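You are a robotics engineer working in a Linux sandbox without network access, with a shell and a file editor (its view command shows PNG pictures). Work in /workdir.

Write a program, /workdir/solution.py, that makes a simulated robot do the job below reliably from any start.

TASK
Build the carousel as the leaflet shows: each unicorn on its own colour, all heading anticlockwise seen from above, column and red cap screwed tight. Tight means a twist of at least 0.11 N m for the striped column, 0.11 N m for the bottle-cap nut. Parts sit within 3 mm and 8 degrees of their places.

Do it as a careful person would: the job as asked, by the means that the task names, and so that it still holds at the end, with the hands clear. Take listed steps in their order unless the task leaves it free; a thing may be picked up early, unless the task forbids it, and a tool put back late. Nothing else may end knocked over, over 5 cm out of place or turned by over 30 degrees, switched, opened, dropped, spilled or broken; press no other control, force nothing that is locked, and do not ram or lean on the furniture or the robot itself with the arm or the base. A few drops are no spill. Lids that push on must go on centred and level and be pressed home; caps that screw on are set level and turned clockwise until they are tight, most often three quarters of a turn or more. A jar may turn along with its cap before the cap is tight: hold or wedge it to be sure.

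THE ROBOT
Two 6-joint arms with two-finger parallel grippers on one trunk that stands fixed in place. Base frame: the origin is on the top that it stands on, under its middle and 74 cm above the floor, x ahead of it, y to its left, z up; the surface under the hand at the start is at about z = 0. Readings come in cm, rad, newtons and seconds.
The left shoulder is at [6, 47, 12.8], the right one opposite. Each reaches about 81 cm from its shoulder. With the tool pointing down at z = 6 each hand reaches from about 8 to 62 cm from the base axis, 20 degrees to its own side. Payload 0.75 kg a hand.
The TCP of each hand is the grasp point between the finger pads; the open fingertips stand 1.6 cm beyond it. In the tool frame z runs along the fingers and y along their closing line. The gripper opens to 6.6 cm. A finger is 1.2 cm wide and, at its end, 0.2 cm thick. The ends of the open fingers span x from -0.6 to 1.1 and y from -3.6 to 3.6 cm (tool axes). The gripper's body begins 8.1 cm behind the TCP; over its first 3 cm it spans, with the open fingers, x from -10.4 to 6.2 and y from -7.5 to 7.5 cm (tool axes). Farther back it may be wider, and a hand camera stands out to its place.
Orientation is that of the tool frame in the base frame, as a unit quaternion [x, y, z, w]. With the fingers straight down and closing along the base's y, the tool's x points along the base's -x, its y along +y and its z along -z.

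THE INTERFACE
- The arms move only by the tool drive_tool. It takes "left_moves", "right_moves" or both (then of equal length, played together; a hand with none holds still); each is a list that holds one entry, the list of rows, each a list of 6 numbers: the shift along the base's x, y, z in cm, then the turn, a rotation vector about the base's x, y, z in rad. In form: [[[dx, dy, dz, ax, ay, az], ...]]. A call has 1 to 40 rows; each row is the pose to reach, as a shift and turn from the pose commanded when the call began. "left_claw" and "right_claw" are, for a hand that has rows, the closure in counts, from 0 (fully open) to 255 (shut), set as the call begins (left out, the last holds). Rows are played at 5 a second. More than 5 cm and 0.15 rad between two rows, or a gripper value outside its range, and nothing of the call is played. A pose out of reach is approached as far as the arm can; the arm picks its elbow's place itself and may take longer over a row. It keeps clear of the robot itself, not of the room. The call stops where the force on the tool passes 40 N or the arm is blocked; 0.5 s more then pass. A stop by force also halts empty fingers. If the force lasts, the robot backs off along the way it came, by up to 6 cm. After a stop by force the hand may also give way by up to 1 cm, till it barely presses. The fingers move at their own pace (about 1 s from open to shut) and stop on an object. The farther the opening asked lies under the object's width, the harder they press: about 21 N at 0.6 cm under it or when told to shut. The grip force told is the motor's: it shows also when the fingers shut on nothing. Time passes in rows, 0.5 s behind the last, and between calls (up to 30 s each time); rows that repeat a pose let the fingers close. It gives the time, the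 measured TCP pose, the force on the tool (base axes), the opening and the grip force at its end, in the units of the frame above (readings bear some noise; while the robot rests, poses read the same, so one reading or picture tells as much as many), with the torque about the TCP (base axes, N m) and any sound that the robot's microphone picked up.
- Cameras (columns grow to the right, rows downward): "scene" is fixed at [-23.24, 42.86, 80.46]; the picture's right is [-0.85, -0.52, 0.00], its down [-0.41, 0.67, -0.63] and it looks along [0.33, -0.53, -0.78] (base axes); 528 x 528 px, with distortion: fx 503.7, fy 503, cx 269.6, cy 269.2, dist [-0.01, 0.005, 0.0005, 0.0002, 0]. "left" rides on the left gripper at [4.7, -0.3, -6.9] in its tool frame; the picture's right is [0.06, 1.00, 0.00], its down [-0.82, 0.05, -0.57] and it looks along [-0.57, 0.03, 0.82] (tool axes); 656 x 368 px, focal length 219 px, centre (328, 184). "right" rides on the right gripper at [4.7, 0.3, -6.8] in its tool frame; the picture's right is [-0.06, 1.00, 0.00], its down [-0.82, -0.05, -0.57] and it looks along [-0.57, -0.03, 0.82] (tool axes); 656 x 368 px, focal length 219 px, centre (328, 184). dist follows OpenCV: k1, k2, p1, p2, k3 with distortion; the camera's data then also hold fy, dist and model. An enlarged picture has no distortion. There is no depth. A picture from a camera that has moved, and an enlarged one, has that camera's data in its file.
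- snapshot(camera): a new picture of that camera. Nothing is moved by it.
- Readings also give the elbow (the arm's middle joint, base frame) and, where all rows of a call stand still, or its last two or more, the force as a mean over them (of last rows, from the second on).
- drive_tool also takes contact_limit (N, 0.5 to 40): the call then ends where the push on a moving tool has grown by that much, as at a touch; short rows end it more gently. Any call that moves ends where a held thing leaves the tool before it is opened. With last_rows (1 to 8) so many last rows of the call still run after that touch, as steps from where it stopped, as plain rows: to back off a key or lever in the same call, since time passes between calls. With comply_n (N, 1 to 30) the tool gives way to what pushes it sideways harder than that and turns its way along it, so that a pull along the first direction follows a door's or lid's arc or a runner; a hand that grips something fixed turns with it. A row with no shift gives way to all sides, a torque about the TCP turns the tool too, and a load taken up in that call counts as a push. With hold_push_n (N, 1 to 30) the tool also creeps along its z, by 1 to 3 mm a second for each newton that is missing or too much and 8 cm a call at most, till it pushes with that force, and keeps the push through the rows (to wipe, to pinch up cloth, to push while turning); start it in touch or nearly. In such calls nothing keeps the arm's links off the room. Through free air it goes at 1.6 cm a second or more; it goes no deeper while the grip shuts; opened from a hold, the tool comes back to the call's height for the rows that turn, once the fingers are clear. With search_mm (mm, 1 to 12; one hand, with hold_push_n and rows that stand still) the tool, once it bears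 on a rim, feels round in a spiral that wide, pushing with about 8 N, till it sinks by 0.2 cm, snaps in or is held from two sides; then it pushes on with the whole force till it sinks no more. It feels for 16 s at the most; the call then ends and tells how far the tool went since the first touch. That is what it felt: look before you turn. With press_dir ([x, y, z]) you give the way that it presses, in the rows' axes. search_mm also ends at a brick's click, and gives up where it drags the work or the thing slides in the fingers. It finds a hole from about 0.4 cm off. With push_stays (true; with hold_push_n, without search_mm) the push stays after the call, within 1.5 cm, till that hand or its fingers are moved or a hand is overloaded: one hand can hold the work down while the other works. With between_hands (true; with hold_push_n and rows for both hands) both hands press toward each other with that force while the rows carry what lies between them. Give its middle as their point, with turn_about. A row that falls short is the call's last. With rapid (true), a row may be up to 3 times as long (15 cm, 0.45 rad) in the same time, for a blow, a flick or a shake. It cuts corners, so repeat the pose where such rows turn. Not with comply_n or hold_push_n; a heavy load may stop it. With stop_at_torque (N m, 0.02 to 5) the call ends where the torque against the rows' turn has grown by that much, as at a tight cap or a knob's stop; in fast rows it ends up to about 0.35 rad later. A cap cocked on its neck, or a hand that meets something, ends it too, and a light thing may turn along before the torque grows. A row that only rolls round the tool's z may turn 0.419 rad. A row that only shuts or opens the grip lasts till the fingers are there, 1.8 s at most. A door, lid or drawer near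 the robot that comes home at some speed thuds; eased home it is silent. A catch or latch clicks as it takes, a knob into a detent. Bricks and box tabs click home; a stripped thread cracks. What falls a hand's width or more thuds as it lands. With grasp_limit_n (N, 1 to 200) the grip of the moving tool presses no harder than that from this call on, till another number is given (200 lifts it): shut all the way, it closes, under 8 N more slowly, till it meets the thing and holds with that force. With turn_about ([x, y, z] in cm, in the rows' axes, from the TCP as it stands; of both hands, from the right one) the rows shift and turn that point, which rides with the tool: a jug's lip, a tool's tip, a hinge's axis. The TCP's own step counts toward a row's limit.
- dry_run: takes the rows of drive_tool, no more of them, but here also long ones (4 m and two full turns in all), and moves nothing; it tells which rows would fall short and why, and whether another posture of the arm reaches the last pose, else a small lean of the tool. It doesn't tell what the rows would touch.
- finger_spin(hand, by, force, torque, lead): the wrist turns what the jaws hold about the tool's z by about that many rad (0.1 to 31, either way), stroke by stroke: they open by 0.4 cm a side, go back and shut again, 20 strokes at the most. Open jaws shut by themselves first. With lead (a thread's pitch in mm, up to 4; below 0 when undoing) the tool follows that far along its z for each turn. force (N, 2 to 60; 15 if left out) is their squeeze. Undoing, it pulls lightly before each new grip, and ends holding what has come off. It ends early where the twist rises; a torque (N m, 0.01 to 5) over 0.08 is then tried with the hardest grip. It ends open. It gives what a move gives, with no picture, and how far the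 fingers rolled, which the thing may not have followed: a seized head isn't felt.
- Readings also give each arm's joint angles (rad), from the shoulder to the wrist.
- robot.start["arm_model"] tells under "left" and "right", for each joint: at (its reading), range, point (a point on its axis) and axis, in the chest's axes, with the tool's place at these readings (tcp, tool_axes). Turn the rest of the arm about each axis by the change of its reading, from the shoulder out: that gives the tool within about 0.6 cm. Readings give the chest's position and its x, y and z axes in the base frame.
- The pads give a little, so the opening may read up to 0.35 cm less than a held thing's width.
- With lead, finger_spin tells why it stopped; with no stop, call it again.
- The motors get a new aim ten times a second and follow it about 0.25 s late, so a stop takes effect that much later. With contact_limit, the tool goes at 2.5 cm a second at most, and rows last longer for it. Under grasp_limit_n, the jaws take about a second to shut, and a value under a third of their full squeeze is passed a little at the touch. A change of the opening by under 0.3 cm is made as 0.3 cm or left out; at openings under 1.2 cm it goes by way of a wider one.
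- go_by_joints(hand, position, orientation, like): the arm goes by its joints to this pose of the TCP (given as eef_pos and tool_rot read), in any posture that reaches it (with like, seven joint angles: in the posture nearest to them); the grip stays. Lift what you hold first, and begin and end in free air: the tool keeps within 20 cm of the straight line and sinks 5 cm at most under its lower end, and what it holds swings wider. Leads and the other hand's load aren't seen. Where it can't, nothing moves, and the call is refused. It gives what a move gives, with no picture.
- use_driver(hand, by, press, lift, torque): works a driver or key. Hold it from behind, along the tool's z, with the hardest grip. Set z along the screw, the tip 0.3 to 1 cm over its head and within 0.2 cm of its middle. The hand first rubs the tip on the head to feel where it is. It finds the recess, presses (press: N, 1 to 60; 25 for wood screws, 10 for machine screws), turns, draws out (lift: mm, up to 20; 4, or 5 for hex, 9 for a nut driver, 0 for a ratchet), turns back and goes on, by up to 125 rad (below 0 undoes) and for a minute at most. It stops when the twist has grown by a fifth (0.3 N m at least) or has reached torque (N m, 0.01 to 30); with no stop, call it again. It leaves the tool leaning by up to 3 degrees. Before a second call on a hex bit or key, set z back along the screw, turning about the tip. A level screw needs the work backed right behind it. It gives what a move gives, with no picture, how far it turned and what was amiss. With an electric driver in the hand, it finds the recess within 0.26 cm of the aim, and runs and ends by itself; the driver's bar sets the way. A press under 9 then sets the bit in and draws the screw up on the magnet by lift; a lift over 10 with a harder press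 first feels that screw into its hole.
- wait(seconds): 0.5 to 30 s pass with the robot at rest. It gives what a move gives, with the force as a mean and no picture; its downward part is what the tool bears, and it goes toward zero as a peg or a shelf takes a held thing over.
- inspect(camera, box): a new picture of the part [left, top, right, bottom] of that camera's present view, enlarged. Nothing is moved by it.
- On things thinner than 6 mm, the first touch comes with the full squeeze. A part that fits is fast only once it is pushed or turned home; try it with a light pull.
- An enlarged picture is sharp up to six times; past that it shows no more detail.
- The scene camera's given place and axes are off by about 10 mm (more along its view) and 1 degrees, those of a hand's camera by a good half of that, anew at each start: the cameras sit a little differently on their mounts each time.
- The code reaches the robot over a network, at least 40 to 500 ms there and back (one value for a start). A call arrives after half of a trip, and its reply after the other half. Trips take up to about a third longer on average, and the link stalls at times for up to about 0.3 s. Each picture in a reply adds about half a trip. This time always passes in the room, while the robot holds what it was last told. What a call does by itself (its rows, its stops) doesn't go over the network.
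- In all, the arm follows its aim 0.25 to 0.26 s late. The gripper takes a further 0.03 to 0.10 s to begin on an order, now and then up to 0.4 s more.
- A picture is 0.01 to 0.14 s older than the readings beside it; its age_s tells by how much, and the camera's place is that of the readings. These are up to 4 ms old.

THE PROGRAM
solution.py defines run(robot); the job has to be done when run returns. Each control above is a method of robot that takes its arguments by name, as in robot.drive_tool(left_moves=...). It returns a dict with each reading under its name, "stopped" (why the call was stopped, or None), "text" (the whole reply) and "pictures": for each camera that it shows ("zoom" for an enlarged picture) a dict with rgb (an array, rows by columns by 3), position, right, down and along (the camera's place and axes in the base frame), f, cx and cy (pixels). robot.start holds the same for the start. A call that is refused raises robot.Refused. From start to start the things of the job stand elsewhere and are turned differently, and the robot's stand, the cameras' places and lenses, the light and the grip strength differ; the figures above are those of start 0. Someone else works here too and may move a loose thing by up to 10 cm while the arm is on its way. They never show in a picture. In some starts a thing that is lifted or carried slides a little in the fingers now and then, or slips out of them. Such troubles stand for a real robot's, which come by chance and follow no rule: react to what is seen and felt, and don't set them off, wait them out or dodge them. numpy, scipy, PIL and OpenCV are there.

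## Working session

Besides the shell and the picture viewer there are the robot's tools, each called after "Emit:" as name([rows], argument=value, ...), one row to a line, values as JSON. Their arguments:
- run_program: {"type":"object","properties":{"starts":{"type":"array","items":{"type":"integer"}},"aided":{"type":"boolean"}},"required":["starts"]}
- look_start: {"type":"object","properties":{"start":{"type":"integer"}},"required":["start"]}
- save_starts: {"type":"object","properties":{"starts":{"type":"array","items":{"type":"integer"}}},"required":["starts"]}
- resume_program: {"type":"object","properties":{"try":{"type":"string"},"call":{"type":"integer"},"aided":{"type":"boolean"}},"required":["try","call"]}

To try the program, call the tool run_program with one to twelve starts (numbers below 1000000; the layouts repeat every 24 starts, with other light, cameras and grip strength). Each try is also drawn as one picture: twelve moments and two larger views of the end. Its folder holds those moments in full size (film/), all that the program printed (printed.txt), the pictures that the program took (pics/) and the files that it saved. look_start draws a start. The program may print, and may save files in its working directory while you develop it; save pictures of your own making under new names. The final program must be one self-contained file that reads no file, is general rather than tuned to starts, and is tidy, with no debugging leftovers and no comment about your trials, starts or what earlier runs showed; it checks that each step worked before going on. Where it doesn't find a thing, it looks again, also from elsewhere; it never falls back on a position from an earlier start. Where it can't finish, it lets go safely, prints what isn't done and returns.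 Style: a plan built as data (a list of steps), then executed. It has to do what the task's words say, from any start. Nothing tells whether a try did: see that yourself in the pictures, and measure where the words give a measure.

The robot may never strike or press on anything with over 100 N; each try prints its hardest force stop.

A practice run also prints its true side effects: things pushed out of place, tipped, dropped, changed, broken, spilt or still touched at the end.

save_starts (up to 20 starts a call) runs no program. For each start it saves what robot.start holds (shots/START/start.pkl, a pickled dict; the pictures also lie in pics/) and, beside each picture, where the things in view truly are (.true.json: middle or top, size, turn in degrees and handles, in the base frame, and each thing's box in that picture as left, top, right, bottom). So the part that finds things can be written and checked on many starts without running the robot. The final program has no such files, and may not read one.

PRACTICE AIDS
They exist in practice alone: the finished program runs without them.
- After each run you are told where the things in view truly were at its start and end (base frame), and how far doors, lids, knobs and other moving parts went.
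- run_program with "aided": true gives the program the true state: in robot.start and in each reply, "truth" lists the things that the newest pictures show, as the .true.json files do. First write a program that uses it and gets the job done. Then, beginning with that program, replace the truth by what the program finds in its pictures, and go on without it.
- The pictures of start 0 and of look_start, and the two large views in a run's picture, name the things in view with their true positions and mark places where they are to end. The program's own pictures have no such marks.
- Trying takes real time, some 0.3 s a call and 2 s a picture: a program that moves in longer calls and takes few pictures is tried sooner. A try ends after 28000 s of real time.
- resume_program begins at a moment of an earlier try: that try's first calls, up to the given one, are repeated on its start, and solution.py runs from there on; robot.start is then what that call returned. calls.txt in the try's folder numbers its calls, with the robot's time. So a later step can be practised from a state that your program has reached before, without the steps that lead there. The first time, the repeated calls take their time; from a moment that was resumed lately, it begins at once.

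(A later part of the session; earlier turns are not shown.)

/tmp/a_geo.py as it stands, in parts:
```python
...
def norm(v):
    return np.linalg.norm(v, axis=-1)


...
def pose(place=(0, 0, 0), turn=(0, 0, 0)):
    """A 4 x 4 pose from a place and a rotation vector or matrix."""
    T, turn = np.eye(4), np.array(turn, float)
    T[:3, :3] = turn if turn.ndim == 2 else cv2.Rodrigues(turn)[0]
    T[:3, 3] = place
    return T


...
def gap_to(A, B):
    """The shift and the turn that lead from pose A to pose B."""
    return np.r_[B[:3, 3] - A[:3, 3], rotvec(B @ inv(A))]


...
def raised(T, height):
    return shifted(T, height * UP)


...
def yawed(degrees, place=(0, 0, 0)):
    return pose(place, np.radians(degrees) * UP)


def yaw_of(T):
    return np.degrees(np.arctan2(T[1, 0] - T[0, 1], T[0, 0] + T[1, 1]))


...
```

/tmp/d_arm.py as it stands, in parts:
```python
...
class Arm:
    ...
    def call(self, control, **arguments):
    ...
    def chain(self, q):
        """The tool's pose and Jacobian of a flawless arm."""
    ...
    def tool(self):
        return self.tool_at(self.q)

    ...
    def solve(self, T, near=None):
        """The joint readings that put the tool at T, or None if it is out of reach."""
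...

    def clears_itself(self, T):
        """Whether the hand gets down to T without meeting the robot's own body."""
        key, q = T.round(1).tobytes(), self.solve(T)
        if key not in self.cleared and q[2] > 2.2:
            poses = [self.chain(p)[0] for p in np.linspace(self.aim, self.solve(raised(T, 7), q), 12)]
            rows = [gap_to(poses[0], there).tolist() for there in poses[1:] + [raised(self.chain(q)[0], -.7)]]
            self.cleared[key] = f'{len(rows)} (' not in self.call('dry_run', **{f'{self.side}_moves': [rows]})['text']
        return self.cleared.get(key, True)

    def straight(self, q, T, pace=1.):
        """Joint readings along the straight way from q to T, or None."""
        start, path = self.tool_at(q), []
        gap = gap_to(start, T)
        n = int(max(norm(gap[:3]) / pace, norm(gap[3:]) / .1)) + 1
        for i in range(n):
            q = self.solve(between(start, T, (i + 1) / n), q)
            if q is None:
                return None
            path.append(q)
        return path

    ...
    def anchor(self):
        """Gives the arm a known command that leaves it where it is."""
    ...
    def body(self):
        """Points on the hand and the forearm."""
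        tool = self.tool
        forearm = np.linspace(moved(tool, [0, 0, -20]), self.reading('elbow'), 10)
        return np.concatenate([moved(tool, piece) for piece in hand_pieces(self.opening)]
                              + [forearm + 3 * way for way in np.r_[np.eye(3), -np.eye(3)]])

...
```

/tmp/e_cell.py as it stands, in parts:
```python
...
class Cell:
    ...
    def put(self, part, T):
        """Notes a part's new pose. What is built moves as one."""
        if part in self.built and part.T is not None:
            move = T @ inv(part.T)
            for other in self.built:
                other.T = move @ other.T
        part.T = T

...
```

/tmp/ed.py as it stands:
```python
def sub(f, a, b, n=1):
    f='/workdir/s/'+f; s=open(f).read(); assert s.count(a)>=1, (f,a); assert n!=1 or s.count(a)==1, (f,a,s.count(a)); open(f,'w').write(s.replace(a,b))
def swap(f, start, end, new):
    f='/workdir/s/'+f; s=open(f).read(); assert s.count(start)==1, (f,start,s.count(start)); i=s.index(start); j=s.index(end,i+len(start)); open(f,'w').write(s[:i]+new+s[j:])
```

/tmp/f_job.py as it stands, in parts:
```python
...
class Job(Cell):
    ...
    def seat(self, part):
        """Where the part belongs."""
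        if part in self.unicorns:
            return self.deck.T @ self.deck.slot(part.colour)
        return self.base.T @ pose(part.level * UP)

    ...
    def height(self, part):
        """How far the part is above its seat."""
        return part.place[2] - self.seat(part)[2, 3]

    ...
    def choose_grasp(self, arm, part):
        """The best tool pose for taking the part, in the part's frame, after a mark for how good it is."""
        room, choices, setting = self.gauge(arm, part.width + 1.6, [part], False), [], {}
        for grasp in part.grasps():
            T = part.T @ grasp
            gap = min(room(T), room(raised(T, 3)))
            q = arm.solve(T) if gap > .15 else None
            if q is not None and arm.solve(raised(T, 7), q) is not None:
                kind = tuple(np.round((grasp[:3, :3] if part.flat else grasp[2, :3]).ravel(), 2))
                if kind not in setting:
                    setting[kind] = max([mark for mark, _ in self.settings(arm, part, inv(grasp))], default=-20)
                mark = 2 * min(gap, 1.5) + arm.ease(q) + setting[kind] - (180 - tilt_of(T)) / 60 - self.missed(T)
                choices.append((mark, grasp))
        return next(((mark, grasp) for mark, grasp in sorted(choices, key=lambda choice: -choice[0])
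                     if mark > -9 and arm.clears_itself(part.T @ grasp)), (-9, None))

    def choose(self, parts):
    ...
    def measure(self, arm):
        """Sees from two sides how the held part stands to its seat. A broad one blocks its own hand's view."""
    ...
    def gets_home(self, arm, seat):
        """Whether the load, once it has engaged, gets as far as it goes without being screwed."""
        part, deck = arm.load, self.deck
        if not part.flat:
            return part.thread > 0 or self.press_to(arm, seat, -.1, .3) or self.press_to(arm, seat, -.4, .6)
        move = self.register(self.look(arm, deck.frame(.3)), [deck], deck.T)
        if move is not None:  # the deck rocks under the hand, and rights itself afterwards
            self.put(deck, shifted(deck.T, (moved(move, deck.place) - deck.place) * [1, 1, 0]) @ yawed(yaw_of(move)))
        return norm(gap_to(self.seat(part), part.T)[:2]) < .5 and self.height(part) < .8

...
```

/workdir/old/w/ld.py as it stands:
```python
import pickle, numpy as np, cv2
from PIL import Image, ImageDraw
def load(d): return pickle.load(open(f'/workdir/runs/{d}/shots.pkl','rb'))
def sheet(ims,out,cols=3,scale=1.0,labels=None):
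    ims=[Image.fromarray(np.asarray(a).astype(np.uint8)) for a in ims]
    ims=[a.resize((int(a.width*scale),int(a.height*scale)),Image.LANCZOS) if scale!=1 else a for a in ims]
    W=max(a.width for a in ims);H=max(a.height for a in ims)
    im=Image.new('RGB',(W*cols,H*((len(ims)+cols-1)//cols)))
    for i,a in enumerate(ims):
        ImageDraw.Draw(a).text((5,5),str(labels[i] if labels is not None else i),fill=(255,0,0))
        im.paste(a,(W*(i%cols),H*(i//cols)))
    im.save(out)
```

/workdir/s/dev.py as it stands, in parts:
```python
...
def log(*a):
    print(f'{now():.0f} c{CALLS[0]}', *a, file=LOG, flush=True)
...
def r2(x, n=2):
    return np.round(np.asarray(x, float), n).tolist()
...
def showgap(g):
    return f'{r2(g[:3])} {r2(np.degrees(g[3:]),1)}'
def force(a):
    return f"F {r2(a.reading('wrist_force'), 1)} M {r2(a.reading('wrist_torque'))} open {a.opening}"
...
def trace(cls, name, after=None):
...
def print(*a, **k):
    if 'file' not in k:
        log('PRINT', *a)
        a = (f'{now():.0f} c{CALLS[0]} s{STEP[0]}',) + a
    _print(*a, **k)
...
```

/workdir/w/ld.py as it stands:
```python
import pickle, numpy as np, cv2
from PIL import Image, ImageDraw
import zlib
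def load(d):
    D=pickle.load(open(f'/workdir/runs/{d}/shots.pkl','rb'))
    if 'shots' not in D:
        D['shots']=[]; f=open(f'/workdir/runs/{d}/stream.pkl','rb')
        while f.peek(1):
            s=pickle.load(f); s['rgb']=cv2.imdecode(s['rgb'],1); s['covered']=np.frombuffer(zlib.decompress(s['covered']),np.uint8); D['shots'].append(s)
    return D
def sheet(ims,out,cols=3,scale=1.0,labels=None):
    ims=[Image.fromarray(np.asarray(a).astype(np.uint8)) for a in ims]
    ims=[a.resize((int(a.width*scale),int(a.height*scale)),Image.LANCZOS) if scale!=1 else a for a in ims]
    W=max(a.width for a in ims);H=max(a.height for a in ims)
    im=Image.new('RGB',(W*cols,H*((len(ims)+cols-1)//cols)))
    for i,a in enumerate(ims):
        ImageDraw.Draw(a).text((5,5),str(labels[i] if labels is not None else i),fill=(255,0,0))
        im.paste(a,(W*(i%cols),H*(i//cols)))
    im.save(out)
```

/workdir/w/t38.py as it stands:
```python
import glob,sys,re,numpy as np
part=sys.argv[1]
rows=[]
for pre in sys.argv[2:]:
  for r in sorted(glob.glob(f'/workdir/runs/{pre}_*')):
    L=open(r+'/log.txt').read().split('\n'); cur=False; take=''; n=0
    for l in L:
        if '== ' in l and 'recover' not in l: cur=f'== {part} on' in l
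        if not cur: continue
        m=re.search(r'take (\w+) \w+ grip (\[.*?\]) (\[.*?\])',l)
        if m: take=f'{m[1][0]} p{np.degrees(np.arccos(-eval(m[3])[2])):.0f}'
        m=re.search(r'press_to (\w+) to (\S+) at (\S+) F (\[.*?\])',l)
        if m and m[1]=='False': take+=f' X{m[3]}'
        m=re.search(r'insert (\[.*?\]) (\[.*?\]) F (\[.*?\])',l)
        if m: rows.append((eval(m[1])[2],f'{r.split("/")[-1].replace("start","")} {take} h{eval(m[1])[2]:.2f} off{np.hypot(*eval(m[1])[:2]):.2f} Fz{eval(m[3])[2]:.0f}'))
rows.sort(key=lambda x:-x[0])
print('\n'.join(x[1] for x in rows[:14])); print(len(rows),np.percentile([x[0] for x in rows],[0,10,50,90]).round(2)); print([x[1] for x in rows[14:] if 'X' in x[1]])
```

```bash
cd /workdir; python w/t38.py cap 062 063 077; grep -v -E 'clears_itself|relax|settle' runs/077_start146/log.txt | awk '/== cap on the stud/{f=1} f' | cut -c1-220 | head -50; cat s/dev.py | sed -n 1,199p
```

```text
077_146 l p37 h0.61 off0.29 Fz6
077_147 l p30 h0.55 off0.24 Fz12
077_153 l p0 h0.46 off0.05 Fz15
062_126 l p0 h0.45 off0.09 Fz-3
063_132 l p0 h0.44 off0.07 Fz-6
077_151 l p0 h0.43 off0.11 Fz11
062_125 l p0 h0.42 off0.04 Fz14
063_138 l p0 h0.42 off0.08 Fz0
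077_145 l p30 h0.42 off0.05 Fz1
077_154 l p14 h0.42 off0.03 Fz-1
062_120 l p0 h0.41 off0.01 Fz2
062_130 l p14 h0.41 off0.04 Fz12
063_135 l p0 h0.41 off0.05 Fz-1
077_149 l p0 h0.41 off0.04 Fz-5
35 [0.01 0.34 0.4  0.45]
['077_152 l p14 X0.75 h0.35 off0.06 Fz-6', '063_134 l p14 X0.95 h0.34 off0.06 Fz6']
842 c399 == cap on the stud
842 c428 choose -9.0 None None
842 c428 set_aside False
842 c428 choose -9.0 None None
842 c428 PRINT Trouble: no hand can get at the cap.
842 c428 == recover
852 c433 search canopy 1 [0.78, 0.77] [19.68, 0.08, 13.26] yaw 0.0 tilt [0.0, 0.4] 
856 c435 search cap 1 [0.0, 0.0] None 
860 c437 search cap 2 [0.76, 0.66] [8.25, 33.76, 0.4] yaw 0.0 tilt [0.0, -1.0] 
860 c458 choose 1.1 left cap
867 c460 refit cap 1x[#99 sh 0.98 sup 72 d [0.32, -0.48, -0.23] [-2.0, 0.2, 0.0]]
874 c465 refit cap 1x[#100 sh 0.96 sup 70 d [0.03, -0.01, -0.08] [0.3, -0.0, -0.0]]
878 c467 take left cap grip [0.84, -0.0, 1.77] [-0.6, 0.0, -0.8] F [0.3, 2.2, -0.6] M [-0.26, 0.04, 0.0] open 2.91
881 c469 check_load 1x[#101 sh 0.98 sup 45 d [0.0, -0.0, 0.09] [0.1, -0.8, -0.1]] part [8.57, 33.46, 5.0] yaw 0.1 tilt [0.0, -0.3] 
891 c472 check_load 1x[#102 sh 0.97 sup 45 d [-0.03, 0.0, 0.04] [0.0, -0.0, -0.0]] part [19.56, 0.21, 20.88] yaw -165.3 tilt [-0.1, 0.7] 
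896 c474 watch [13.7, -7.8, 24.4] [0.44, 0.42, -0.79]
896 c475 register True 1x[#103 sh 0.67 sup 102 d [-0.01, -0.01, -0.02] [0.0, 0.0, -0.0]]
896 c476 register True 1x[#104 sh 0.73 sup 163 d [0.12, -0.25, -0.0] [0.1, -0.1, 0.0]]
896 c476 measure 1x[#103,104 sh 0.87 sup 71 d [-0.09, 0.02, 0.16] [-0.7, -1.3, 0.5]] off [-0.02, -0.03, 1.8] [-0.6, -1.9, -74.9]
901 c478 line_up 
905 c480 press_to True to -0.37 at 0.61 F [-0.1, -1.5, 6.3] M [-0.26, -0.16, 0.07] open 2.88
905 c480 gets_home True off [-0.01, -0.29, 0.61] [-1.0, -1.3, -75.0]
905 c480 insert [-0.01, -0.29, 0.61] [-1.0, -1.3, -75.0] F [-0.1, -1.5, 6.3] M [-0.26, -0.16, 0.07] open 2.88
907 c481 STOPPED left ['put_on', 'release', 'let_go', 'set_opening', 'command'] None F [-2.0, 7.9, -5.5] M [-0.31, -0.06, 0.08] open 4.59 ['heard: thud, thud']
908 c482 STOPPED left ['put_on', 'release', 'rise', 'play', 'command'] None F [-0.8, 4.3, -6.8] M [-0.35, -0.07, 0.05] open 4.59 ['heard: thud']
915 c484 watch [20.8, -9.1, 23.9] [0.01, 0.56, -0.83]
915 c485 register True 1x[#105 sh 0.88 sup 159 d [-0.03, -0.2, 0.03] [0.5, -0.3, 0.0]]
915 c485 fit_seated 0.00 [0.0, -0.0, 0.0] [0.0, 0.0, -0.0]
921 c487 watch [17.8, 8.4, 23.9] [0.15, -0.55, -0.82]
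921 c488 register True 5x[#106 sh 0.84 sup 151 d [0.01, 0.16, -0.02] [-0.5, 0.3, -0.0]]
921 c488 fit_seated 0.00 [-0.0, 0.0, 0.0] [-0.0, 0.0, -0.0]
921 c488 check_seat FAILED the cap does not sit in its place 4x[#106 sh 0.00 sup 0 d [0.0, 0.0, 0.0] [0.0, -0.0, -0.0]]
921 c488 PRINT Trouble: the cap does not sit in its place.
921 c488 == recover
928 c493 search canopy 1 [0.79, 0.77] [19.62, 0.03, 13.29] yaw -0.0 tilt [0.0, 0.4] 
931 c495 search cap 1 [0.0, 0.0] None 
934 c497 search cap 2 [0.0, 0.0] None 
939 c499 search cap 3 [0.0, 0.0] None 
939 c499 search cap 3 [0.0, 0.0] None 
939 c499 choose 1.8 left cap
944 c501 refit FAILED the cap is not where it was 17x[#111 sh 0.03 sup 2 d [0.01, -0.12, 0.02] [0.3, 0.3, -0.0]]
944 c501 take FAILED the cap is not where it was 
944 c501 PRINT Trouble: the cap is not where it was.
944 c501 == recover
953 c506 search canopy 1 [0.8, 0.77] [19.65, 0.04, 13.29] yaw 0.0 tilt [-0.0, 0.4] 
955 c508 search cap 1 [0.0, 0.0] None 
959 c510 search cap 2 [0.0, 0.0] None 
964 c512 search cap 3 [0.0, 0.0] None 
964 c512 search cap 3 [0.0, 0.0] None 
964 c512 choose 1.9 left cap


# ================================================================ development only
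import resource, pickle, time, traceback, sys, base64, zlib
SHOTS, CELL, FITS, CALLS, STATES, STEP = [], [], [], [0], {}, [0]
LOG, STREAM = open('log.txt', 'w'), open('stream.pkl', 'wb')
def log(*a):
    print(f'{now():.0f} c{CALLS[0]}', *a, file=LOG, flush=True)
def now():
    return CELL[0].arms[0].readings['time'] if CELL else 0
def r2(x, n=2):
    return np.round(np.asarray(x, float), n).tolist()
def show(T):
    return 'None' if T is None else f'{r2(T[:3,3])} yaw {yaw_of(T):.1f} tilt {r2(np.degrees(T[:2,2]),1)}'
def showgap(g):
    return f'{r2(g[:3])} {r2(np.degrees(g[3:]),1)}'
def force(a):
    return f"F {r2(a.reading('wrist_force'), 1)} M {r2(a.reading('wrist_torque'))} open {a.opening}"
_look = Cell.look
def _look2(self, arm, at=None):
    v = _look(self, arm, at)
    SHOTS.append(dict(rgb=v.image.clip(0, 255).astype(np.uint8), f=v.focal, c=v.centre, T=v.T, lens=arm.lens.T, q=v.q, side=arm.side, opening=arm.opening,
                      covered=np.packbits(v.covered), tag=sys._getframe(1).f_code.co_name, truth=arm.readings.get('truth'), time=arm.readings['time'],
                      flaws=arm.flaws.copy(), tool=arm.tool, parts={p.name: p.T for p in self.parts}, held=[p.name for p in self.parts if p.held],
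                      built=[p.name for p in self.built], call=CALLS[0]))
    pickle.dump(dict(rgb=cv2.imencode('.png', SHOTS[-1].pop('rgb'))[1], covered=zlib.compress(SHOTS[-1].pop('covered').tobytes()), **SHOTS[-1]), STREAM)
    STREAM.flush()
    v.n = len(SHOTS) - 1
    return v
Cell.look = _look2
_init = Cell.__init__
def _init2(self, robot):
    _init(self, robot); CELL[:] = [self]
Cell.__init__ = _init2
def save(robot):
    pickle.dump(dict(prof=PROF['log'], states=STATES, start={k: v for k, v in robot.start.items() if k != 'pictures'}), open('shots.pkl', 'wb'))
def trace(cls, name, after=None):
    inner = getattr(cls, name)
    def outer(self, *a, **k):
        try:
            r = inner(self, *a, **k)
        except Trouble as t:
            log(name, 'FAILED', t, lastfits())
            raise
        text = after(self, r, *a, **k) if after else ''
        if text is not None:
            log(name, text)
        return r
    setattr(cls, name, outer)
_fit = Fit.__init__
def _fit2(self, views, outline, guess, *a, **k):
    _fit(self, views, outline, guess, *a, **k)
    FITS.append((self.merit, f'[#{",".join(str(getattr(v, "n", "")) for v in views)} sh {self.share:.2f} sup {self.support:.0f} d {showgap(gap_to(guess, self.T))}]'))
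Fit.__init__ = _fit2
def lastfits():
    r = f'{len(FITS)}x' + max(FITS)[1] if FITS else ''; FITS.clear()
    return r
TN = {'spacer': 'spacer', 'cap': 'nut', 'deck': 'carousel deck', 'canopy': 'striped canopy', 'column': 'column', 'base': 'carousel base'}
def truly(part):
    name = TN.get(part.name) or part.colour + ' carousel'
    for s in SHOTS[:-3:-1]:
        for x in s['truth'] or []:
            if name in x['name']:
                return f"TRUE {x['centre']} {x['yaw']} {x.get('tilt')}"
    return ''
trace(Job, 'refit', lambda s, r, arm, part, *a: f'{part.name} {lastfits()}')
trace(Job, 'register', lambda s, r, *a: f'{r is not None} {lastfits()}')
trace(Job, 'measure', lambda s, r, arm: f'{lastfits()} off {showgap(gap_to(s.seat(arm.load), arm.load.T))}')
trace(Job, 'take', lambda s, r, arm, part, g: f'{arm.side} {part.name} grip {r2(arm.grip[:3, 3])} {r2(arm.grip[:3, 2])} {force(arm)}')
trace(Job, 'watch', lambda s, r, arm, *a: f'{r2(arm.tool[:3, 3], 1)} {r2(arm.tool[:3, 2])}')
trace(Job, 'check_load', lambda s, r, arm: None if arm.load.flat else f'{lastfits()} part {show(arm.load.T)} {truly(arm.load)}')
trace(Job, 'insert', lambda s, r, arm, *a: f'{showgap(gap_to(s.seat(arm.load), arm.load.T))} {force(arm)}')
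trace(Job, 'press_to', lambda s, r, arm, seat, h, e: f'{r} to {h:.2f} at {s.height(arm.load):.2f} {force(arm)}')
trace(Job, 'gets_home', lambda s, r, arm, seat: f'{r} off {showgap(gap_to(s.seat(arm.load), arm.load.T))}')
trace(Job, 'fit_seated', lambda s, r, arm, part, h: f'{r[0].share:.2f} {showgap(r[1])}')
trace(Job, 'line_up', lambda s, r, arm, *a: '')
TW = []
trace(Arm, 'wring', lambda s, r, *a: f'{r2(r)} {[TW.pop(0) for _ in list(TW)]}')
trace(Arm, 'spin', lambda s, r, *a: f'{r} {r2(s.q[5])} push {a[1]:.2f}')
_relax = Arm.relax
def _relax2(self):
    log('relax', force(self), r2(self.tool[:3, 3]))
    _relax(self)
Arm.relax = _relax2
trace(Arm, 'find_mount', lambda s, r: f'{r:.2f} {r2(s.lens.T[:3, 3])} {lastfits()[:0]}')
trace(Cell, 'find_base', lambda s, r, v: f'{lastfits()}')
trace(Cell, 'adjust', lambda s, r, v: f'{r2(r, 1)}' if len(v) % 4 == 0 else None)
trace(Cell, 'search', lambda s, r, views, part, *a: f'{part.name} {len(views)} {r2(r[:2])} {show(r[2])} {lastfits()[:0]}' if part.T is not None or r[0] > .25 else None)
trace(Job, 'choose', lambda s, r, parts: None if sys._getframe(2).f_code.co_name in ('deck_marks', 'set_aside') else f'{r[0]:.1f} {r[1] and r[1].side} {r[2] and r[2].name}')
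trace(Job, 'turn_deck', lambda s, r, arm, *a: f'deck {show(s.deck.T)} h {s.height(arm.load):.2f} {force(arm)}')
trace(Job, 'regrip', lambda s, r, arm, part: f'{show(part.T)} {truly(part)}')
trace(Job, 'check_seat', lambda s, r, arm, part, *a: f'{part.name} {lastfits()} {show(part.T)} {truly(part)} base {truly(s.base)}')
def alltrue(s):
    return ' '.join(f"{x['name'][:2]}:{x['tilt']}" for x in SHOTS[-1]['truth'] or [] if 'unicorn' in x['name'])
trace(Job, 'leaning', lambda s, r, parts: f'{s.watcher.side} ' + ' '.join(f'{p.colour[:2]} {r2(np.degrees(rotvec(inv(s.seat(p)) @ p.T))[:2], 1)}' for p in parts) + f' -> {[p.colour for p in r]} {alltrue(s)} {lastfits()[:0]}')
trace(Job, 'nudge', lambda s, r, part, more: f'{s.watcher.side} {part.name} {more}')
trace(Job, 'set_aside', lambda s, r, *a: f'{r}')
trace(Job, 'bring_slot_round')
trace(Arm, 'clears_itself', lambda s, r, T: None if r or sys._getframe(5).f_code.co_name != 'put_on' and 0 else f'NO {r2(T[:3, 3], 1)} {r2(T[:3, 2])}')
trace(Job, 'set_down', lambda s, r, arm: show(s.origin))
trace(Cell, 'travel', lambda *a, **k: None)
_settle = Arm.settle
def _settle2(self, T, *a, **k):
    n = CALLS[0]
    try:
        return _settle(self, T, *a, **k)
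    finally:
        log(f'settle n{CALLS[0] - n} {showgap(gap_to(T, self.tool))}' + (f' q {r2(self.q)}' if CALLS[0] - n > 3 else ''))
Arm.settle = _settle2
PROF = dict(cpu=time.process_time(), log=[])
_call = Arm.call
def _call2(self, control, **k):
    CALLS[0] += 1
    w, t, cpu = time.time(), self.readings['time'], time.process_time() - PROF['cpu']
    try:
        r = _call(self, control, **k)
    except Trouble as trouble:
        CALLS[0] -= 1
        log('REFUSED', control, trouble)
        raise
    PROF['cpu'] = time.process_time()
    stack = [f.name for f in traceback.extract_stack()[1:-1]]
    if 'wring' in stack:
        TW.append((round(float(-self.reading('wrist_torque') @ self.tool[:3, 2]), 2), round(float(self.q[5]), 3)))
    PROF['log'].append((control, time.time() - w, self.readings['time'] - t, cpu, stack))
    if r.get('stopped') or 'heard' in r.get('text', ''):
        log('STOPPED', self.side, [s for s in stack if s not in ('outer', '_settle2')][-5:], r.get('stopped'), force(self), [l for l in r['text'].split('\n') if 'heard' in l])
    return r
Arm.call = _call2
def mark(c, label, recover=False):
    name = lambda p: p and p.name
    own = {k: (('part', v.name) if isinstance(v, Part) else ('arm', v.side) if isinstance(v, Arm) else ('misses', [(p.name, T) for p, T in v]) if k == 'misses' else ('plain', v))
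           for k, v in vars(c).items() if k not in BASIC}
    STATES[CALLS[0]] = pickle.loads(pickle.dumps(dict(parts={p.name: p.T for p in c.parts}, built=[p.name for p in c.built], step=STEP[0], recover=recover, own=own,
                arms=[dict(flaws=a.flaws, lens=a.lens.T, focal=a.lens.focal, tint=a.tint, load=name(a.load), grip=a.grip, aim=a.aim, trim=a.trim) for a in c.arms])))
    log(f'== {label}')
BASIC = 'arms base deck canopy column unicorns cap spacer parts fixtures built'.split()
_carry = carry_out
def carry_out(job, step, names):
    mark(job, PLAN[STEP[0]][0])
    r = _carry(job, step, names)
    STEP[0] += 1
    return r
_recover = Job.recover
def _recover2(self, *a):
    mark(self, 'recover', True)
    return _recover(self, *a)
Job.recover = _recover2
_print = print
def print(*a, **k):
    if 'file' not in k:
        log('PRINT', *a)
        a = (f'{now():.0f} c{CALLS[0]} s{STEP[0]}',) + a
    _print(*a, **k)
def resumed(robot):
    """a job with the state that RES holds"""
    start, st, n = pickle.loads(base64.b64decode(RES))
    class R:
        def __getattr__(s, k): return getattr(robot, k)
    r = R(); r.__dict__['start'] = dict(start, **{k: v for k, v in robot.start.items() if k not in ('pictures', 'arm_model')})
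    r.start['pictures'] = {h: dict(rgb=np.zeros((368, 656, 3), np.uint8), f=219, cx=328, cy=184, position=[0, 0, 0], right=[1, 0, 0], down=[0, 1, 0], along=[0, 0, 1]) for h in ('left', 'right')}
    c = Job(r); by = {p.name: p for p in c.parts}
    for k, T in st['parts'].items(): by[k].T = T
    c.built = [by[k] for k in st['built']]
    for a, d in zip(c.arms, st['arms']):
        a.flaws, a.lens.T, a.tint, a.load, a.grip = d['flaws'], d['lens'], d['tint'], d['load'] and by[d['load']], d['grip']
        a.lens.focal, a.aim, a.trim = d['focal'], d['aim'], d['trim']
        if a.load: a.load.held = True
    for k, (kind, v) in st.get('own', {}).items():
        setattr(c, k, by[v] if kind == 'part' else c.arms[v == 'right'] if kind == 'arm' else [(by[n], T) for n, T in v] if kind == 'misses' else [] if k == 'misses' else v)
    CALLS[0], STEP[0] = n, st.get('step', 0)
    return c, r, st
_run = run
def run(robot):
    w = time.time()
    try:
        if 'RES' in globals():
            c, robot, st = resumed(robot)
            if 'experiment' in globals():
                experiment(c)
            else:
                if st.get('recover'):
                    part = c.part
                    try:
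                        c.recover()
                        PLAN[STEP[0]][1](c, [p for p in c.parts if p.name in PLAN[STEP[0]][2]])
                        STEP[0] += 1
                    except Trouble as t:
                        print('Trouble', t); return
                while STEP[0] < min(len(PLAN), globals().get('UNTIL', 99)) and carry_out(c, *PLAN[STEP[0]][1:]):
                    pass
        else:
            _run(robot)
    except Exception:
        log(traceback.format_exc())
        print(traceback.format_exc()[-300:])
    finally:
        save(robot)
        print(f'wall {time.time() - w:.0f} peak MB {resource.getrusage(resource.RUSAGE_SELF).ru_maxrss >> 10}')
```

```bash
cd /workdir/s; cat res.sh mk.sh; cat res.py | cut -c1-200; cat /tmp/ed.py; sed -n 470,484p ../runs/077_start146/calls.txt | cut -c1-200; cat ../w/vv.py | head -50
```

```text
#!/bin/sh
# res.sh RUN CALL exp.py
cd /workdir/s; python3 - "$1" "$2" <<'PY'
import pickle,sys,base64
D=pickle.load(open(f'/workdir/runs/{sys.argv[1]}/shots.pkl','rb')); n=int(sys.argv[2])
open('res.py','w').write('RES = %r\n'%base64.b64encode(pickle.dumps((D['start'],D['states'][n],n))))
PY
./mk.sh dev.py res.py $3
#!/bin/sh
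cd /workdir/s; cat [a-z]_*.py "$@" > ../solution.py; python3 -m py_compile ../solution.py
RES = b'gASVpyAAAAAAAAB9lCiMB3N0b3BwZWSUTowEdGV4dJSMLTEuMzEgdGltZXM7IGl0IGhhcyBhbiBmLCBjeCBhbmQgY3kgb2YgaXRzIG93bpSMBHRpbWWUR0CCtZmZmZmajAxsZWZ0X2VlZl9wb3OUXZQoR0A2rhR64UeuR0AYXCj1wo9cR0AxGZmZmZmaZYwN
def sub(f, a, b, n=1):
    f='/workdir/s/'+f; s=open(f).read(); assert s.count(a)>=1, (f,a); assert n!=1 or s.count(a)==1, (f,a,s.count(a)); open(f,'w').write(s.replace(a,b))
def swap(f, start, end, new):
    f='/workdir/s/'+f; s=open(f).read(); assert s.count(start)==1, (f,start,s.count(start)); i=s.index(start); j=s.index(end,i+len(start)); open(f,'w').write(s[:i]+new+s[j:])
470 888.4 s drive_tool
471 891.2 s drive_tool
472 891.3 s inspect
473 893.0 s drive_tool
474 896.3 s drive_tool
475 896.5 s inspect
476 896.6 s inspect
477 898.2 s drive_tool
478 900.6 s drive_tool
479 903.0 s drive_tool
480 904.8 s drive_tool
481 906.6 s drive_tool
482 908.4 s drive_tool
483 911.9 s drive_tool
484 915.3 s drive_tool
exec(open('/workdir/w/lb.py').read())
# vv.py scale cols run/idx[:names] ...
ims=[]; L=[]; DD={}
for a in sys.argv[3:]:
    r,_,a=a.partition('/'); i,_,n=a.partition(':')
    if r not in DD: DD[r]=load(os.path.basename(sorted(glob.glob(f'/workdir/runs/{r}' if '_' in r else f'/workdir/runs/*_start{r}'))[-1]))
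    D=DD[r]
    if n: im,t=overlay(D,int(i),n.split(','),mask=False)
    else: im,t=D['shots'][int(i)]['rgb'],i
    ims.append(im); L.append(r+'/'+t)
sheet(ims,'a.png',int(sys.argv[2]),float(sys.argv[1]),L)
```

```bash
cd /workdir/w; cat lb.py | head -40; python - <<'E'
exec(open('/workdir/w/lb.py').read())
D=load('077_start146')
for i in (103,104):
    s=D['shots'][i]; print(i,s['side'],s['tag'],s['call'],np.round(s['parts']['cap'],3).tolist(),np.round(s['tool'],3).tolist())
E
```

```text
import os,sys,pickle,glob
os.chdir('/workdir/w')
for f in sorted(glob.glob('/workdir/s/[a-z]_*.py')): exec(compile(open(f).read(),f,'exec'))
from ld import load,sheet
def r2(x,n=2): return np.round(np.asarray(x,float),n).tolist()
def show(T): return f'{r2(T[:3,3])} yaw {yaw_of(T):.1f} tilt {r2(np.degrees(T[:2,2]),1)}'
def view_of(s):
    if 'position' in s: return View(s)
    v=View.__new__(View); v.image=s['rgb'].astype(np.float32); v.focal=s['f']; v.centre=s['c']; v.T=s['T']; v.smaller=[]
    v.covered=np.unpackbits(s['covered'])[:v.image[...,0].size].reshape(v.image.shape[:2]); v.q=s.get('q'); return v
def truth(L,name):
    if isinstance(L,dict): L=L['start']['truth']
    return [x for x in L if name in x['name']][0]
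def draw(view,outline,T,k=1,mask=False,reach=3):
    im=view.image.copy()
    if mask: im[view.covered>0]=im[view.covered>0]*.6+[0,0,80]
    im=cv2.resize(im.clip(0,255).astype(np.uint8),None,fx=k,fy=k,interpolation=cv2.INTER_CUBIC)
    if outline is None: return im
    E=outline(view.eye(T))
    dot=lambda u,c,r:cv2.circle(im,tuple(np.round(((u+.5)*k-.5)*16).astype(int)),r,c,-1,cv2.LINE_AA,4)
    for e in E:
        for u in view.project(moved(T,e.X[e.shown])):
            if np.abs(u).max()<5000: dot(u,(255,0,0),14)
    for u in find_edges(view,E,T,reach)[0][1]: dot(u,(0,255,0),10)
    return im
class Stub:
    def __init__(s,D,k=0):
        s.start=dict(D['start'],pictures=pickle.load(open(f'/workdir/shots/{k}/start.pkl','rb'))['pictures'])
def cell_of(D):
    c=Cell(Stub(D))
    for a in c.arms:
        sh=[s for s in D['shots'] if s['side']==a.side]
        if sh: a.lens.T=sh[-1]['lens']; a.flaws=sh[-1]['flaws']
    return c
def load2(d): return pickle.load(open(f'/workdir/runs/{d}/shots2.pkl','rb'))
TN={'spacer':'spacer','cap':'nut','deck':'carousel deck','canopy':'striped canopy','column':'column','base':'carousel base'}
def true_pose(D,part):
    t=truth(D,TN.get(part.name) or part.colour+' carousel'); c=np.array(t['centre']); h=t['size'][2]
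    return yawed(t['yaw']-90*(part.name=='deck'),c-[0,0,h/2]),t
def job_of(D,s=None):
103 left measure 475 [[-0.965, 0.261, 0.004, 19.603], [-0.261, -0.965, 0.005, 0.239], [0.005, 0.004, 1.0, 19.914], [0.0, 0.0, 0.0, 1.0]] [[-0.072, 0.996, 0.051, 19.564], [0.805, 0.088, -0.587, 0.701], [-0.589, -0.001, -0.808, 21.931], [0.0, 0.0, 0.0, 1.0]]
104 right measure 476 [[-0.965, 0.261, 0.004, 19.603], [-0.261, -0.965, 0.005, 0.239], [0.005, 0.004, 1.0, 19.914], [0.0, 0.0, 0.0, 1.0]] [[-0.57, -0.693, 0.441, 13.69], [-0.549, 0.721, 0.423, -7.764], [-0.611, -0.001, -0.791, 24.432], [0.0, 0.0, 0.0, 1.0]]
```

```bash
cd /workdir/s; cat > ../w/x_cap146.py <<'E'
def experiment(c):
    arm=c.arms[0]; part=c.cap
    P=np.array([[-0.965, 0.261, 0.004, 19.603], [-0.261, -0.965, 0.005, 0.239], [0.005, 0.004, 1.0, 19.914], [0.0, 0.0, 0.0, 1.0]])
    T=np.array([[-0.072, 0.996, 0.051, 19.564], [0.805, 0.088, -0.587, 0.701], [-0.589, -0.001, -0.808, 21.931], [0.0, 0.0, 0.0, 1.0]])
    fix=lambda M: pose(M[:3,3],Rotation.from_matrix(M[:3,:3]).as_matrix())
    arm.load,arm.grip,part.held=part,inv(fix(T))@fix(P),True
    part.T=arm.tool@arm.grip
    c.put(c.base,yawed(yaw_of(c.base.T),[19.62,.26,0]))
    log('before',showgap(gap_to(c.seat(part),part.T)))
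    c.measure(arm)
    arm.anchor()
    log('anchored',showgap(gap_to(c.seat(part),part.T)),force(arm))
    c.measure(arm)
E
./res.sh 077_start146 428 ../w/x_cap146.py
```

```text
(no output)
```

Emit:
resume_program(try="077_start146", call=480, aided=true)

```text
start 146: the program ran to its end; ended at 907 s after 5 calls; force stops 0; side effects: uc cap is still touched; picture: runs/078_start146/film.png
truly, at the start (base frame, cm): carousel base middle [19.3, 0.0, 3.8], turned -85.0 degrees; wooden spacer middle [-1.8, 22.2, 1.1], turned -110.0 degrees; carousel deck middle [3.9, -25.3, 1.6], turned -70.0 degrees; pink carousel unicorn middle [8.5, 25.7, 4.2], turned -90.0 degrees; yellow carousel unicorn middle [2.5, 25.7, 4.2], turned -90.0 degrees; green carousel unicorn middle [14.5, 25.6, 4.2], turned -90.0 degrees; blue carousel unicorn middle [8.5, 16.7, 4.2], turned -90.0 degrees; purple carousel unicorn middle [14.5, 16.6, 4.2], turned -90.0 degrees; striped canopy middle [22.8, -35.4, 2.9], turned 1.0 degrees; striped column middle [22.6, 16.6, 6.8], turned 90.0 degrees; bottle-cap nut middle [8.3, 33.7, 0.7], turned 132.0 degrees; carousel leaflet middle [43.2, 4.4, 13.3], turned -96.0 degrees; rider board middle [13.1, 21.2, 1.1], turned -90.0 degrees; canopy board middle [12.7, -25.3, 0.3], turned -90.0 degrees
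truly, at the end (base frame, cm): carousel base middle [19.3, 0.1, 3.8], turned -85.0 degrees; carousel deck middle [19.2, 0.0, 5.4], turned -134.0 degrees; pink carousel unicorn middle [15.2, 4.0, 8.3], turned -135.0 degrees; yellow carousel unicorn middle [14.3, -2.6, 8.3], turned -63.0 degrees; green carousel unicorn middle [20.2, -5.4, 8.3], turned 10.0 degrees; striped canopy middle [19.3, 0.0, 15.6], turned 16.0 degrees; striped column middle [19.3, 0.0, 12.7], turned 96.0 degrees; bottle-cap nut middle [19.3, 0.0, 19.3], turned -36.0 degrees; carousel leaflet middle [43.2, 4.4, 13.3], turned -96.0 degrees; canopy board middle [12.7, -25.3, 0.3], turned -90.0 degrees; rider board middle [13.1, 21.8, 1.1], turned -91.0 degrees
906 c433 s13 wall 10 peak MB 121
```

```bash
cd /workdir; cut -c1-220 runs/078_start146/log.txt; cd w; python vv.py 0.7 2 078_start146/0:cap,canopy 078_start146/1:cap,canopy 078_start146/2:cap,canopy 078_start146/3:cap,canopy
```

```text
905 c428 before [0.0, -0.3, 0.66] [-0.9, 0.4, -90.9]
905 c429 register True 5x[#0 sh 0.63 sup 80 d [0.05, -0.22, -0.04] [-0.2, 0.1, 0.0]]
905 c430 register True 1x[#1 sh 0.68 sup 135 d [0.12, -0.22, 0.07] [0.2, -0.1, -0.0]]
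905 c430 measure 3x[#0,1 sh 0.82 sup 66 d [-0.07, 0.03, 0.09] [-0.8, 1.5, 0.8]] off [-0.03, -0.05, 0.65] [6.9, 7.5, -90.8]
906 c431 anchored [-0.04, 0.12, 0.56] [7.3, 7.9, -90.9] F [-3.8, 11.1, -5.5] M [-0.4, -0.08, 0.03] open 2.93
906 c432 register True 5x[#2 sh 0.65 sup 80 d [-0.53, 0.1, -0.44] [-0.1, 0.0, 0.0]]
906 c433 register True 1x[#3 sh 0.67 sup 126 d [0.11, -0.21, 0.07] [0.2, -0.2, 0.0]]
906 c433 measure 1x[#2,3 sh 0.80 sup 64 d [-0.07, -0.02, 0.04] [-0.4, -3.2, 0.4]] off [-0.05, 0.03, 0.57] [5.5, 4.7, -91.1]
906 c433 PRINT wall 10 peak MB 121
```

View /workdir/w/a.png

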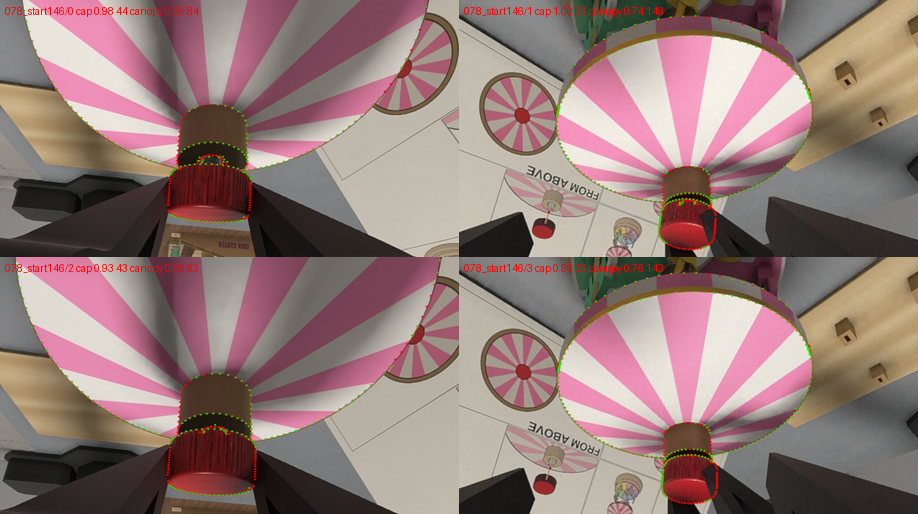

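```bash
cd /workdir/s; mkdir -p old/v077 && cp [a-g]_*.py old/v077/; python - <<'E'
exec(open('/tmp/ed.py').read())
sub('f_job.py','''        part, deck = arm.load, self.deck
        if not part.flat:
''','''        part, deck = arm.load, self.deck
        if part is self.cap:  # cocked on the stud, it would fall off when it is let go
            self.measure(arm)
            return self.height(part) < part.thread + .15 and norm(part.T[:2, 2]) < .09
        if not part.flat:
''')
E
grep -n "clears_itself NO" ../runs/077_start146/log.txt | head -20 | cut -c1-150; grep "search cap" ../runs/077_start146/log.txt | head -3; for r in ../runs/06[23]_* ../runs/077_*; do echo -n "$(basename $r) "; grep -E "search (cap|spacer)" $r/log.txt | head -2 | sed -E 's/.*search (\w+) [0-9]+ (\[[^]]*\]) (\[[^]]*\]).*/\1 \3/' | tr '\n' ' '; echo; done
```

```text
297:842 c400 clears_itself NO [8.4, 33.5, 1.6] [0.36, 0.4, -0.85]
298:842 c401 clears_itself NO [8.5, 33.5, 1.6] [0.29, 0.45, -0.84]
299:842 c402 clears_itself NO [8.5, 33.4, 1.6] [0.22, 0.49, -0.84]
300:842 c403 clears_itself NO [8.6, 33.6, 1.7] [0.23, 0.36, -0.9]
301:842 c404 clears_itself NO [8.5, 33.6, 1.7] [0.28, 0.32, -0.9]
302:842 c405 clears_itself NO [8.6, 33.4, 1.6] [0.14, 0.52, -0.84]
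303:842 c406 clears_itself NO [8.4, 33.5, 1.6] [0.41, 0.34, -0.85]
304:842 c407 clears_itself NO [8.6, 33.4, 1.6] [0.06, 0.54, -0.84]
305:842 c408 clears_itself NO [9.1, 33.7, 1.6] [-0.65, -0.0, -0.76]
306:842 c409 clears_itself NO [8.6, 33.6, 1.7] [0.17, 0.4, -0.9]
307:842 c410 clears_itself NO [8.9, 33.8, 1.6] [-0.55, -0.02, -0.84]
308:842 c411 clears_itself NO [9.0, 33.7, 1.6] [-0.63, 0.08, -0.77]
309:842 c412 clears_itself NO [8.7, 33.4, 1.6] [-0.03, 0.55, -0.83]
310:842 c413 clears_itself NO [9.0, 33.6, 1.6] [-0.61, 0.16, -0.78]
311:842 c414 clears_itself NO [8.7, 33.4, 1.6] [-0.11, 0.55, -0.83]
312:842 c415 clears_itself NO [9.0, 33.6, 1.6] [-0.58, 0.24, -0.78]
313:842 c416 clears_itself NO [8.9, 33.7, 1.6] [-0.54, 0.05, -0.84]
314:842 c417 clears_itself NO [8.6, 33.5, 1.7] [0.1, 0.42, -0.9]
315:842 c418 clears_itself NO [8.7, 33.5, 1.7] [-0.03, 0.45, -0.89]
316:842 c419 clears_itself NO [8.9, 33.7, 1.6] [-0.52, 0.12, -0.85]
153 c70 search cap 4 [0.86, 0.83] [8.58, 33.66, -0.31] yaw 0.0 tilt [3.3, 3.4] 
856 c435 search cap 1 [0.0, 0.0] None 
860 c437 search cap 2 [0.76, 0.66] [8.25, 33.76, 0.4] yaw 0.0 tilt [0.0, -1.0] 
062_start120 cap [21.25, 26.74, 0.46] spacer [-1.77, 25.55, 0.13] 
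062_start121 cap [19.73, 37.76, -0.28] spacer [-2.33, 28.17, 0.39] 
062_start122 cap [8.46, 33.82, -0.17] spacer [-1.55, 22.15, 0.19] 
062_start123 cap [24.42, 33.13, -0.27] spacer [3.51, 18.05, 0.16] 
062_start124 cap [10.11, 32.69, -0.22] spacer [-1.67, 17.45, 0.54] 
062_start125 cap [19.06, 27.82, 0.47] spacer [16.89, 22.79, 0.29] 
062_start126 cap [16.36, 34.17, 0.2] spacer [18.7, 21.0, 0.87] 
062_start127 cap [22.83, 38.6, 0.11] spacer [0.45, 30.34, 0.15] 
062_start128 cap [23.42, 28.51, 0.42] spacer [0.23, 12.57, 0.68] 
062_start129 cap [16.48, 29.55, -0.04] spacer [0.52, 18.23, 0.54] 
062_start130 cap [20.47, 36.72, -0.22] spacer [20.77, 14.72, 0.19] 
062_start143 cap [19.28, -33.93, -0.28] spacer [28.71, -16.46, 0.45] 
063_start128 cap [23.07, 28.1, 0.28] spacer [-0.53, 12.63, 0.61] 
063_start131 cap [14.59, 31.55, -0.23] spacer [3.06, 15.77, 0.35] 
063_start132 cap [20.35, 27.44, 0.51] spacer [2.66, 18.46, 0.3] 
063_start133 cap [21.16, 26.62, 0.45] spacer [-0.96, 27.58, 0.12] 
063_start134 cap [14.36, 32.92, -0.09] spacer [22.52, 9.3, 0.17] 
063_start135 cap [21.7, 38.7, -0.18] spacer [0.85, 18.39, 0.47] 
063_start136 cap [18.95, 26.32, 0.37] spacer [-1.7, 16.47, 0.15] 
063_start137 cap [18.24, 31.26, 0.03] spacer [17.75, 17.66, 0.52] 
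063_start138 cap [14.66, 32.32, -0.2] spacer [3.3, 11.89, 0.4] 
063_start139 cap [14.3, 31.57, -0.05] spacer [2.29, 17.5, 0.51] 
063_start140 cap [18.66, 27.45, 0.42] spacer [23.16, 15.71, 0.2] 
063_start141 cap [22.23, 27.99, 0.44] spacer [2.15, 20.09, 0.52] 
077_start142 cap [19.07, 27.6, 0.57] spacer [21.52, 22.84, 0.35] 
077_start144 cap [21.24, 26.64, 0.23] spacer [-1.7, 25.48, 0.21] 
077_start145 cap [19.69, 37.87, -0.24] spacer [-2.17, 28.12, 0.4] 
077_start146 cap [8.58, 33.66, -0.31] spacer [-1.41, 21.93, -0.04] 
077_start147 cap [24.21, 33.22, -0.11] spacer [3.26, 18.13, 0.27] 
077_start148 cap [10.2, 32.7, -0.17] spacer [-1.68, 17.49, 0.35] 
077_start149 cap [19.12, 28.0, 0.56] spacer [17.01, 23.07, 0.37] 
077_start150 cap [16.78, 33.88, -0.19] spacer [19.32, 20.61, 0.24] 
077_start151 cap [23.03, 38.61, -0.09] spacer [0.59, 30.19, 0.4] 
077_start152 cap [23.4, 28.19, 0.13] spacer [-0.23, 12.48, 0.78] 
077_start153 cap [16.45, 29.7, -0.15] spacer [0.41, 18.32, 0.15] 
077_start154 cap [20.6, 36.75, -0.16] spacer [21.23, 14.85, 0.1] 
```

```bash
cd /workdir/s; python - <<'E'
exec(open('/tmp/ed.py').read())
swap('d_arm.py','    def clears_itself(self, T):','    def straight(','''    def clears_itself(self, T, spare):
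        """Whether the hand gets down to T, and that much further, without meeting the robot's own body."""
        key, q = (T.round(1).tobytes(), spare), self.solve(T)
        if key not in self.cleared and q[2] > 2.2:
            poses = [self.chain(p)[0] for p in np.linspace(self.aim, self.solve(raised(T, 7), q), 12)]
            rows = [gap_to(poses[0], there).tolist() for there in poses[1:] + [raised(self.chain(q)[0], -spare)]]
            self.cleared[key] = f'{len(rows)} (' not in self.call('dry_run', **{f'{self.side}_moves': [rows]})['text']
        return self.cleared.get(key, True)

''')
sub('f_job.py','''        return next(((mark, grasp) for mark, grasp in sorted(choices, key=lambda choice: -choice[0])
                     if mark > -9 and arm.clears_itself(part.T @ grasp)), (-9, None))
''','''        choices.sort(key=lambda choice: -choice[0])
        return next(((mark, grasp) for spare in (.7, 0) for mark, grasp in choices
                     if mark > -9 and arm.clears_itself(part.T @ grasp, spare)), (-9, None))
''')
sub('dev.py',"trace(Arm, 'clears_itself', lambda s, r, T: None if r or sys._getframe(5).f_code.co_name != 'put_on' and 0 else f'NO {r2(T[:3, 3], 1)} {r2(T[:3, 2])}')","trace(Arm, 'clears_itself', lambda s, r, T, sp: None if r else f'NO {sp} {r2(T[:3, 3], 1)} {r2(T[:3, 2])}')")
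E
./res.sh 077_start146 399
```

```text
(no output)
```

Emit:
resume_program(try="077_start146", call=399)

```text
start 146: the program ran to its end; ended at 1071 s after 186 calls; force stops 0; side effects: none; picture: runs/079_start146/film.png
truly, at the start (base frame, cm): carousel base middle [19.3, 0.0, 3.8], turned -85.0 degrees; wooden spacer middle [-1.8, 22.2, 1.1], turned -110.0 degrees; carousel deck middle [3.9, -25.3, 1.6], turned -70.0 degrees; pink carousel unicorn middle [8.5, 25.7, 4.2], turned -90.0 degrees; yellow carousel unicorn middle [2.5, 25.7, 4.2], turned -90.0 degrees; green carousel unicorn middle [14.5, 25.6, 4.2], turned -90.0 degrees; blue carousel unicorn middle [8.5, 16.7, 4.2], turned -90.0 degrees; purple carousel unicorn middle [14.5, 16.6, 4.2], turned -90.0 degrees; striped canopy middle [22.8, -35.4, 2.9], turned 1.0 degrees; striped column middle [22.6, 16.6, 6.8], turned 90.0 degrees; bottle-cap nut middle [8.3, 33.7, 0.7], turned 132.0 degrees; carousel leaflet middle [43.2, 4.4, 13.3], turned -96.0 degrees; rider board middle [13.1, 21.2, 1.1], turned -90.0 degrees; canopy board middle [12.7, -25.3, 0.3], turned -90.0 degrees
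truly, at the end (base frame, cm): carousel base middle [19.2, 0.0, 3.8], turned -85.0 degrees; carousel deck middle [19.2, -0.1, 5.4], turned -134.0 degrees; yellow carousel unicorn middle [14.3, -2.6, 8.3], turned -62.0 degrees; green carousel unicorn middle [20.5, -5.5, 8.3], turned 10.0 degrees; blue carousel unicorn middle [25.0, -0.9, 8.3], turned 82.0 degrees; striped canopy middle [19.1, 0.0, 15.6], turned 8.0 degrees; striped column middle [19.2, 0.0, 12.7], turned 89.0 degrees; bottle-cap nut middle [19.2, 0.0, 18.7], turned -11.0 degrees; canopy board middle [12.7, -25.3, 0.3], turned -90.0 degrees; rider board middle [13.1, 21.8, 1.1], turned -91.0 degrees; carousel leaflet middle [43.2, 4.4, 13.3], turned -96.0 degrees
842 c457 s13 Trouble: no hand can get at the cap.
1071 c585 s16 wall 510 peak MB 137
```

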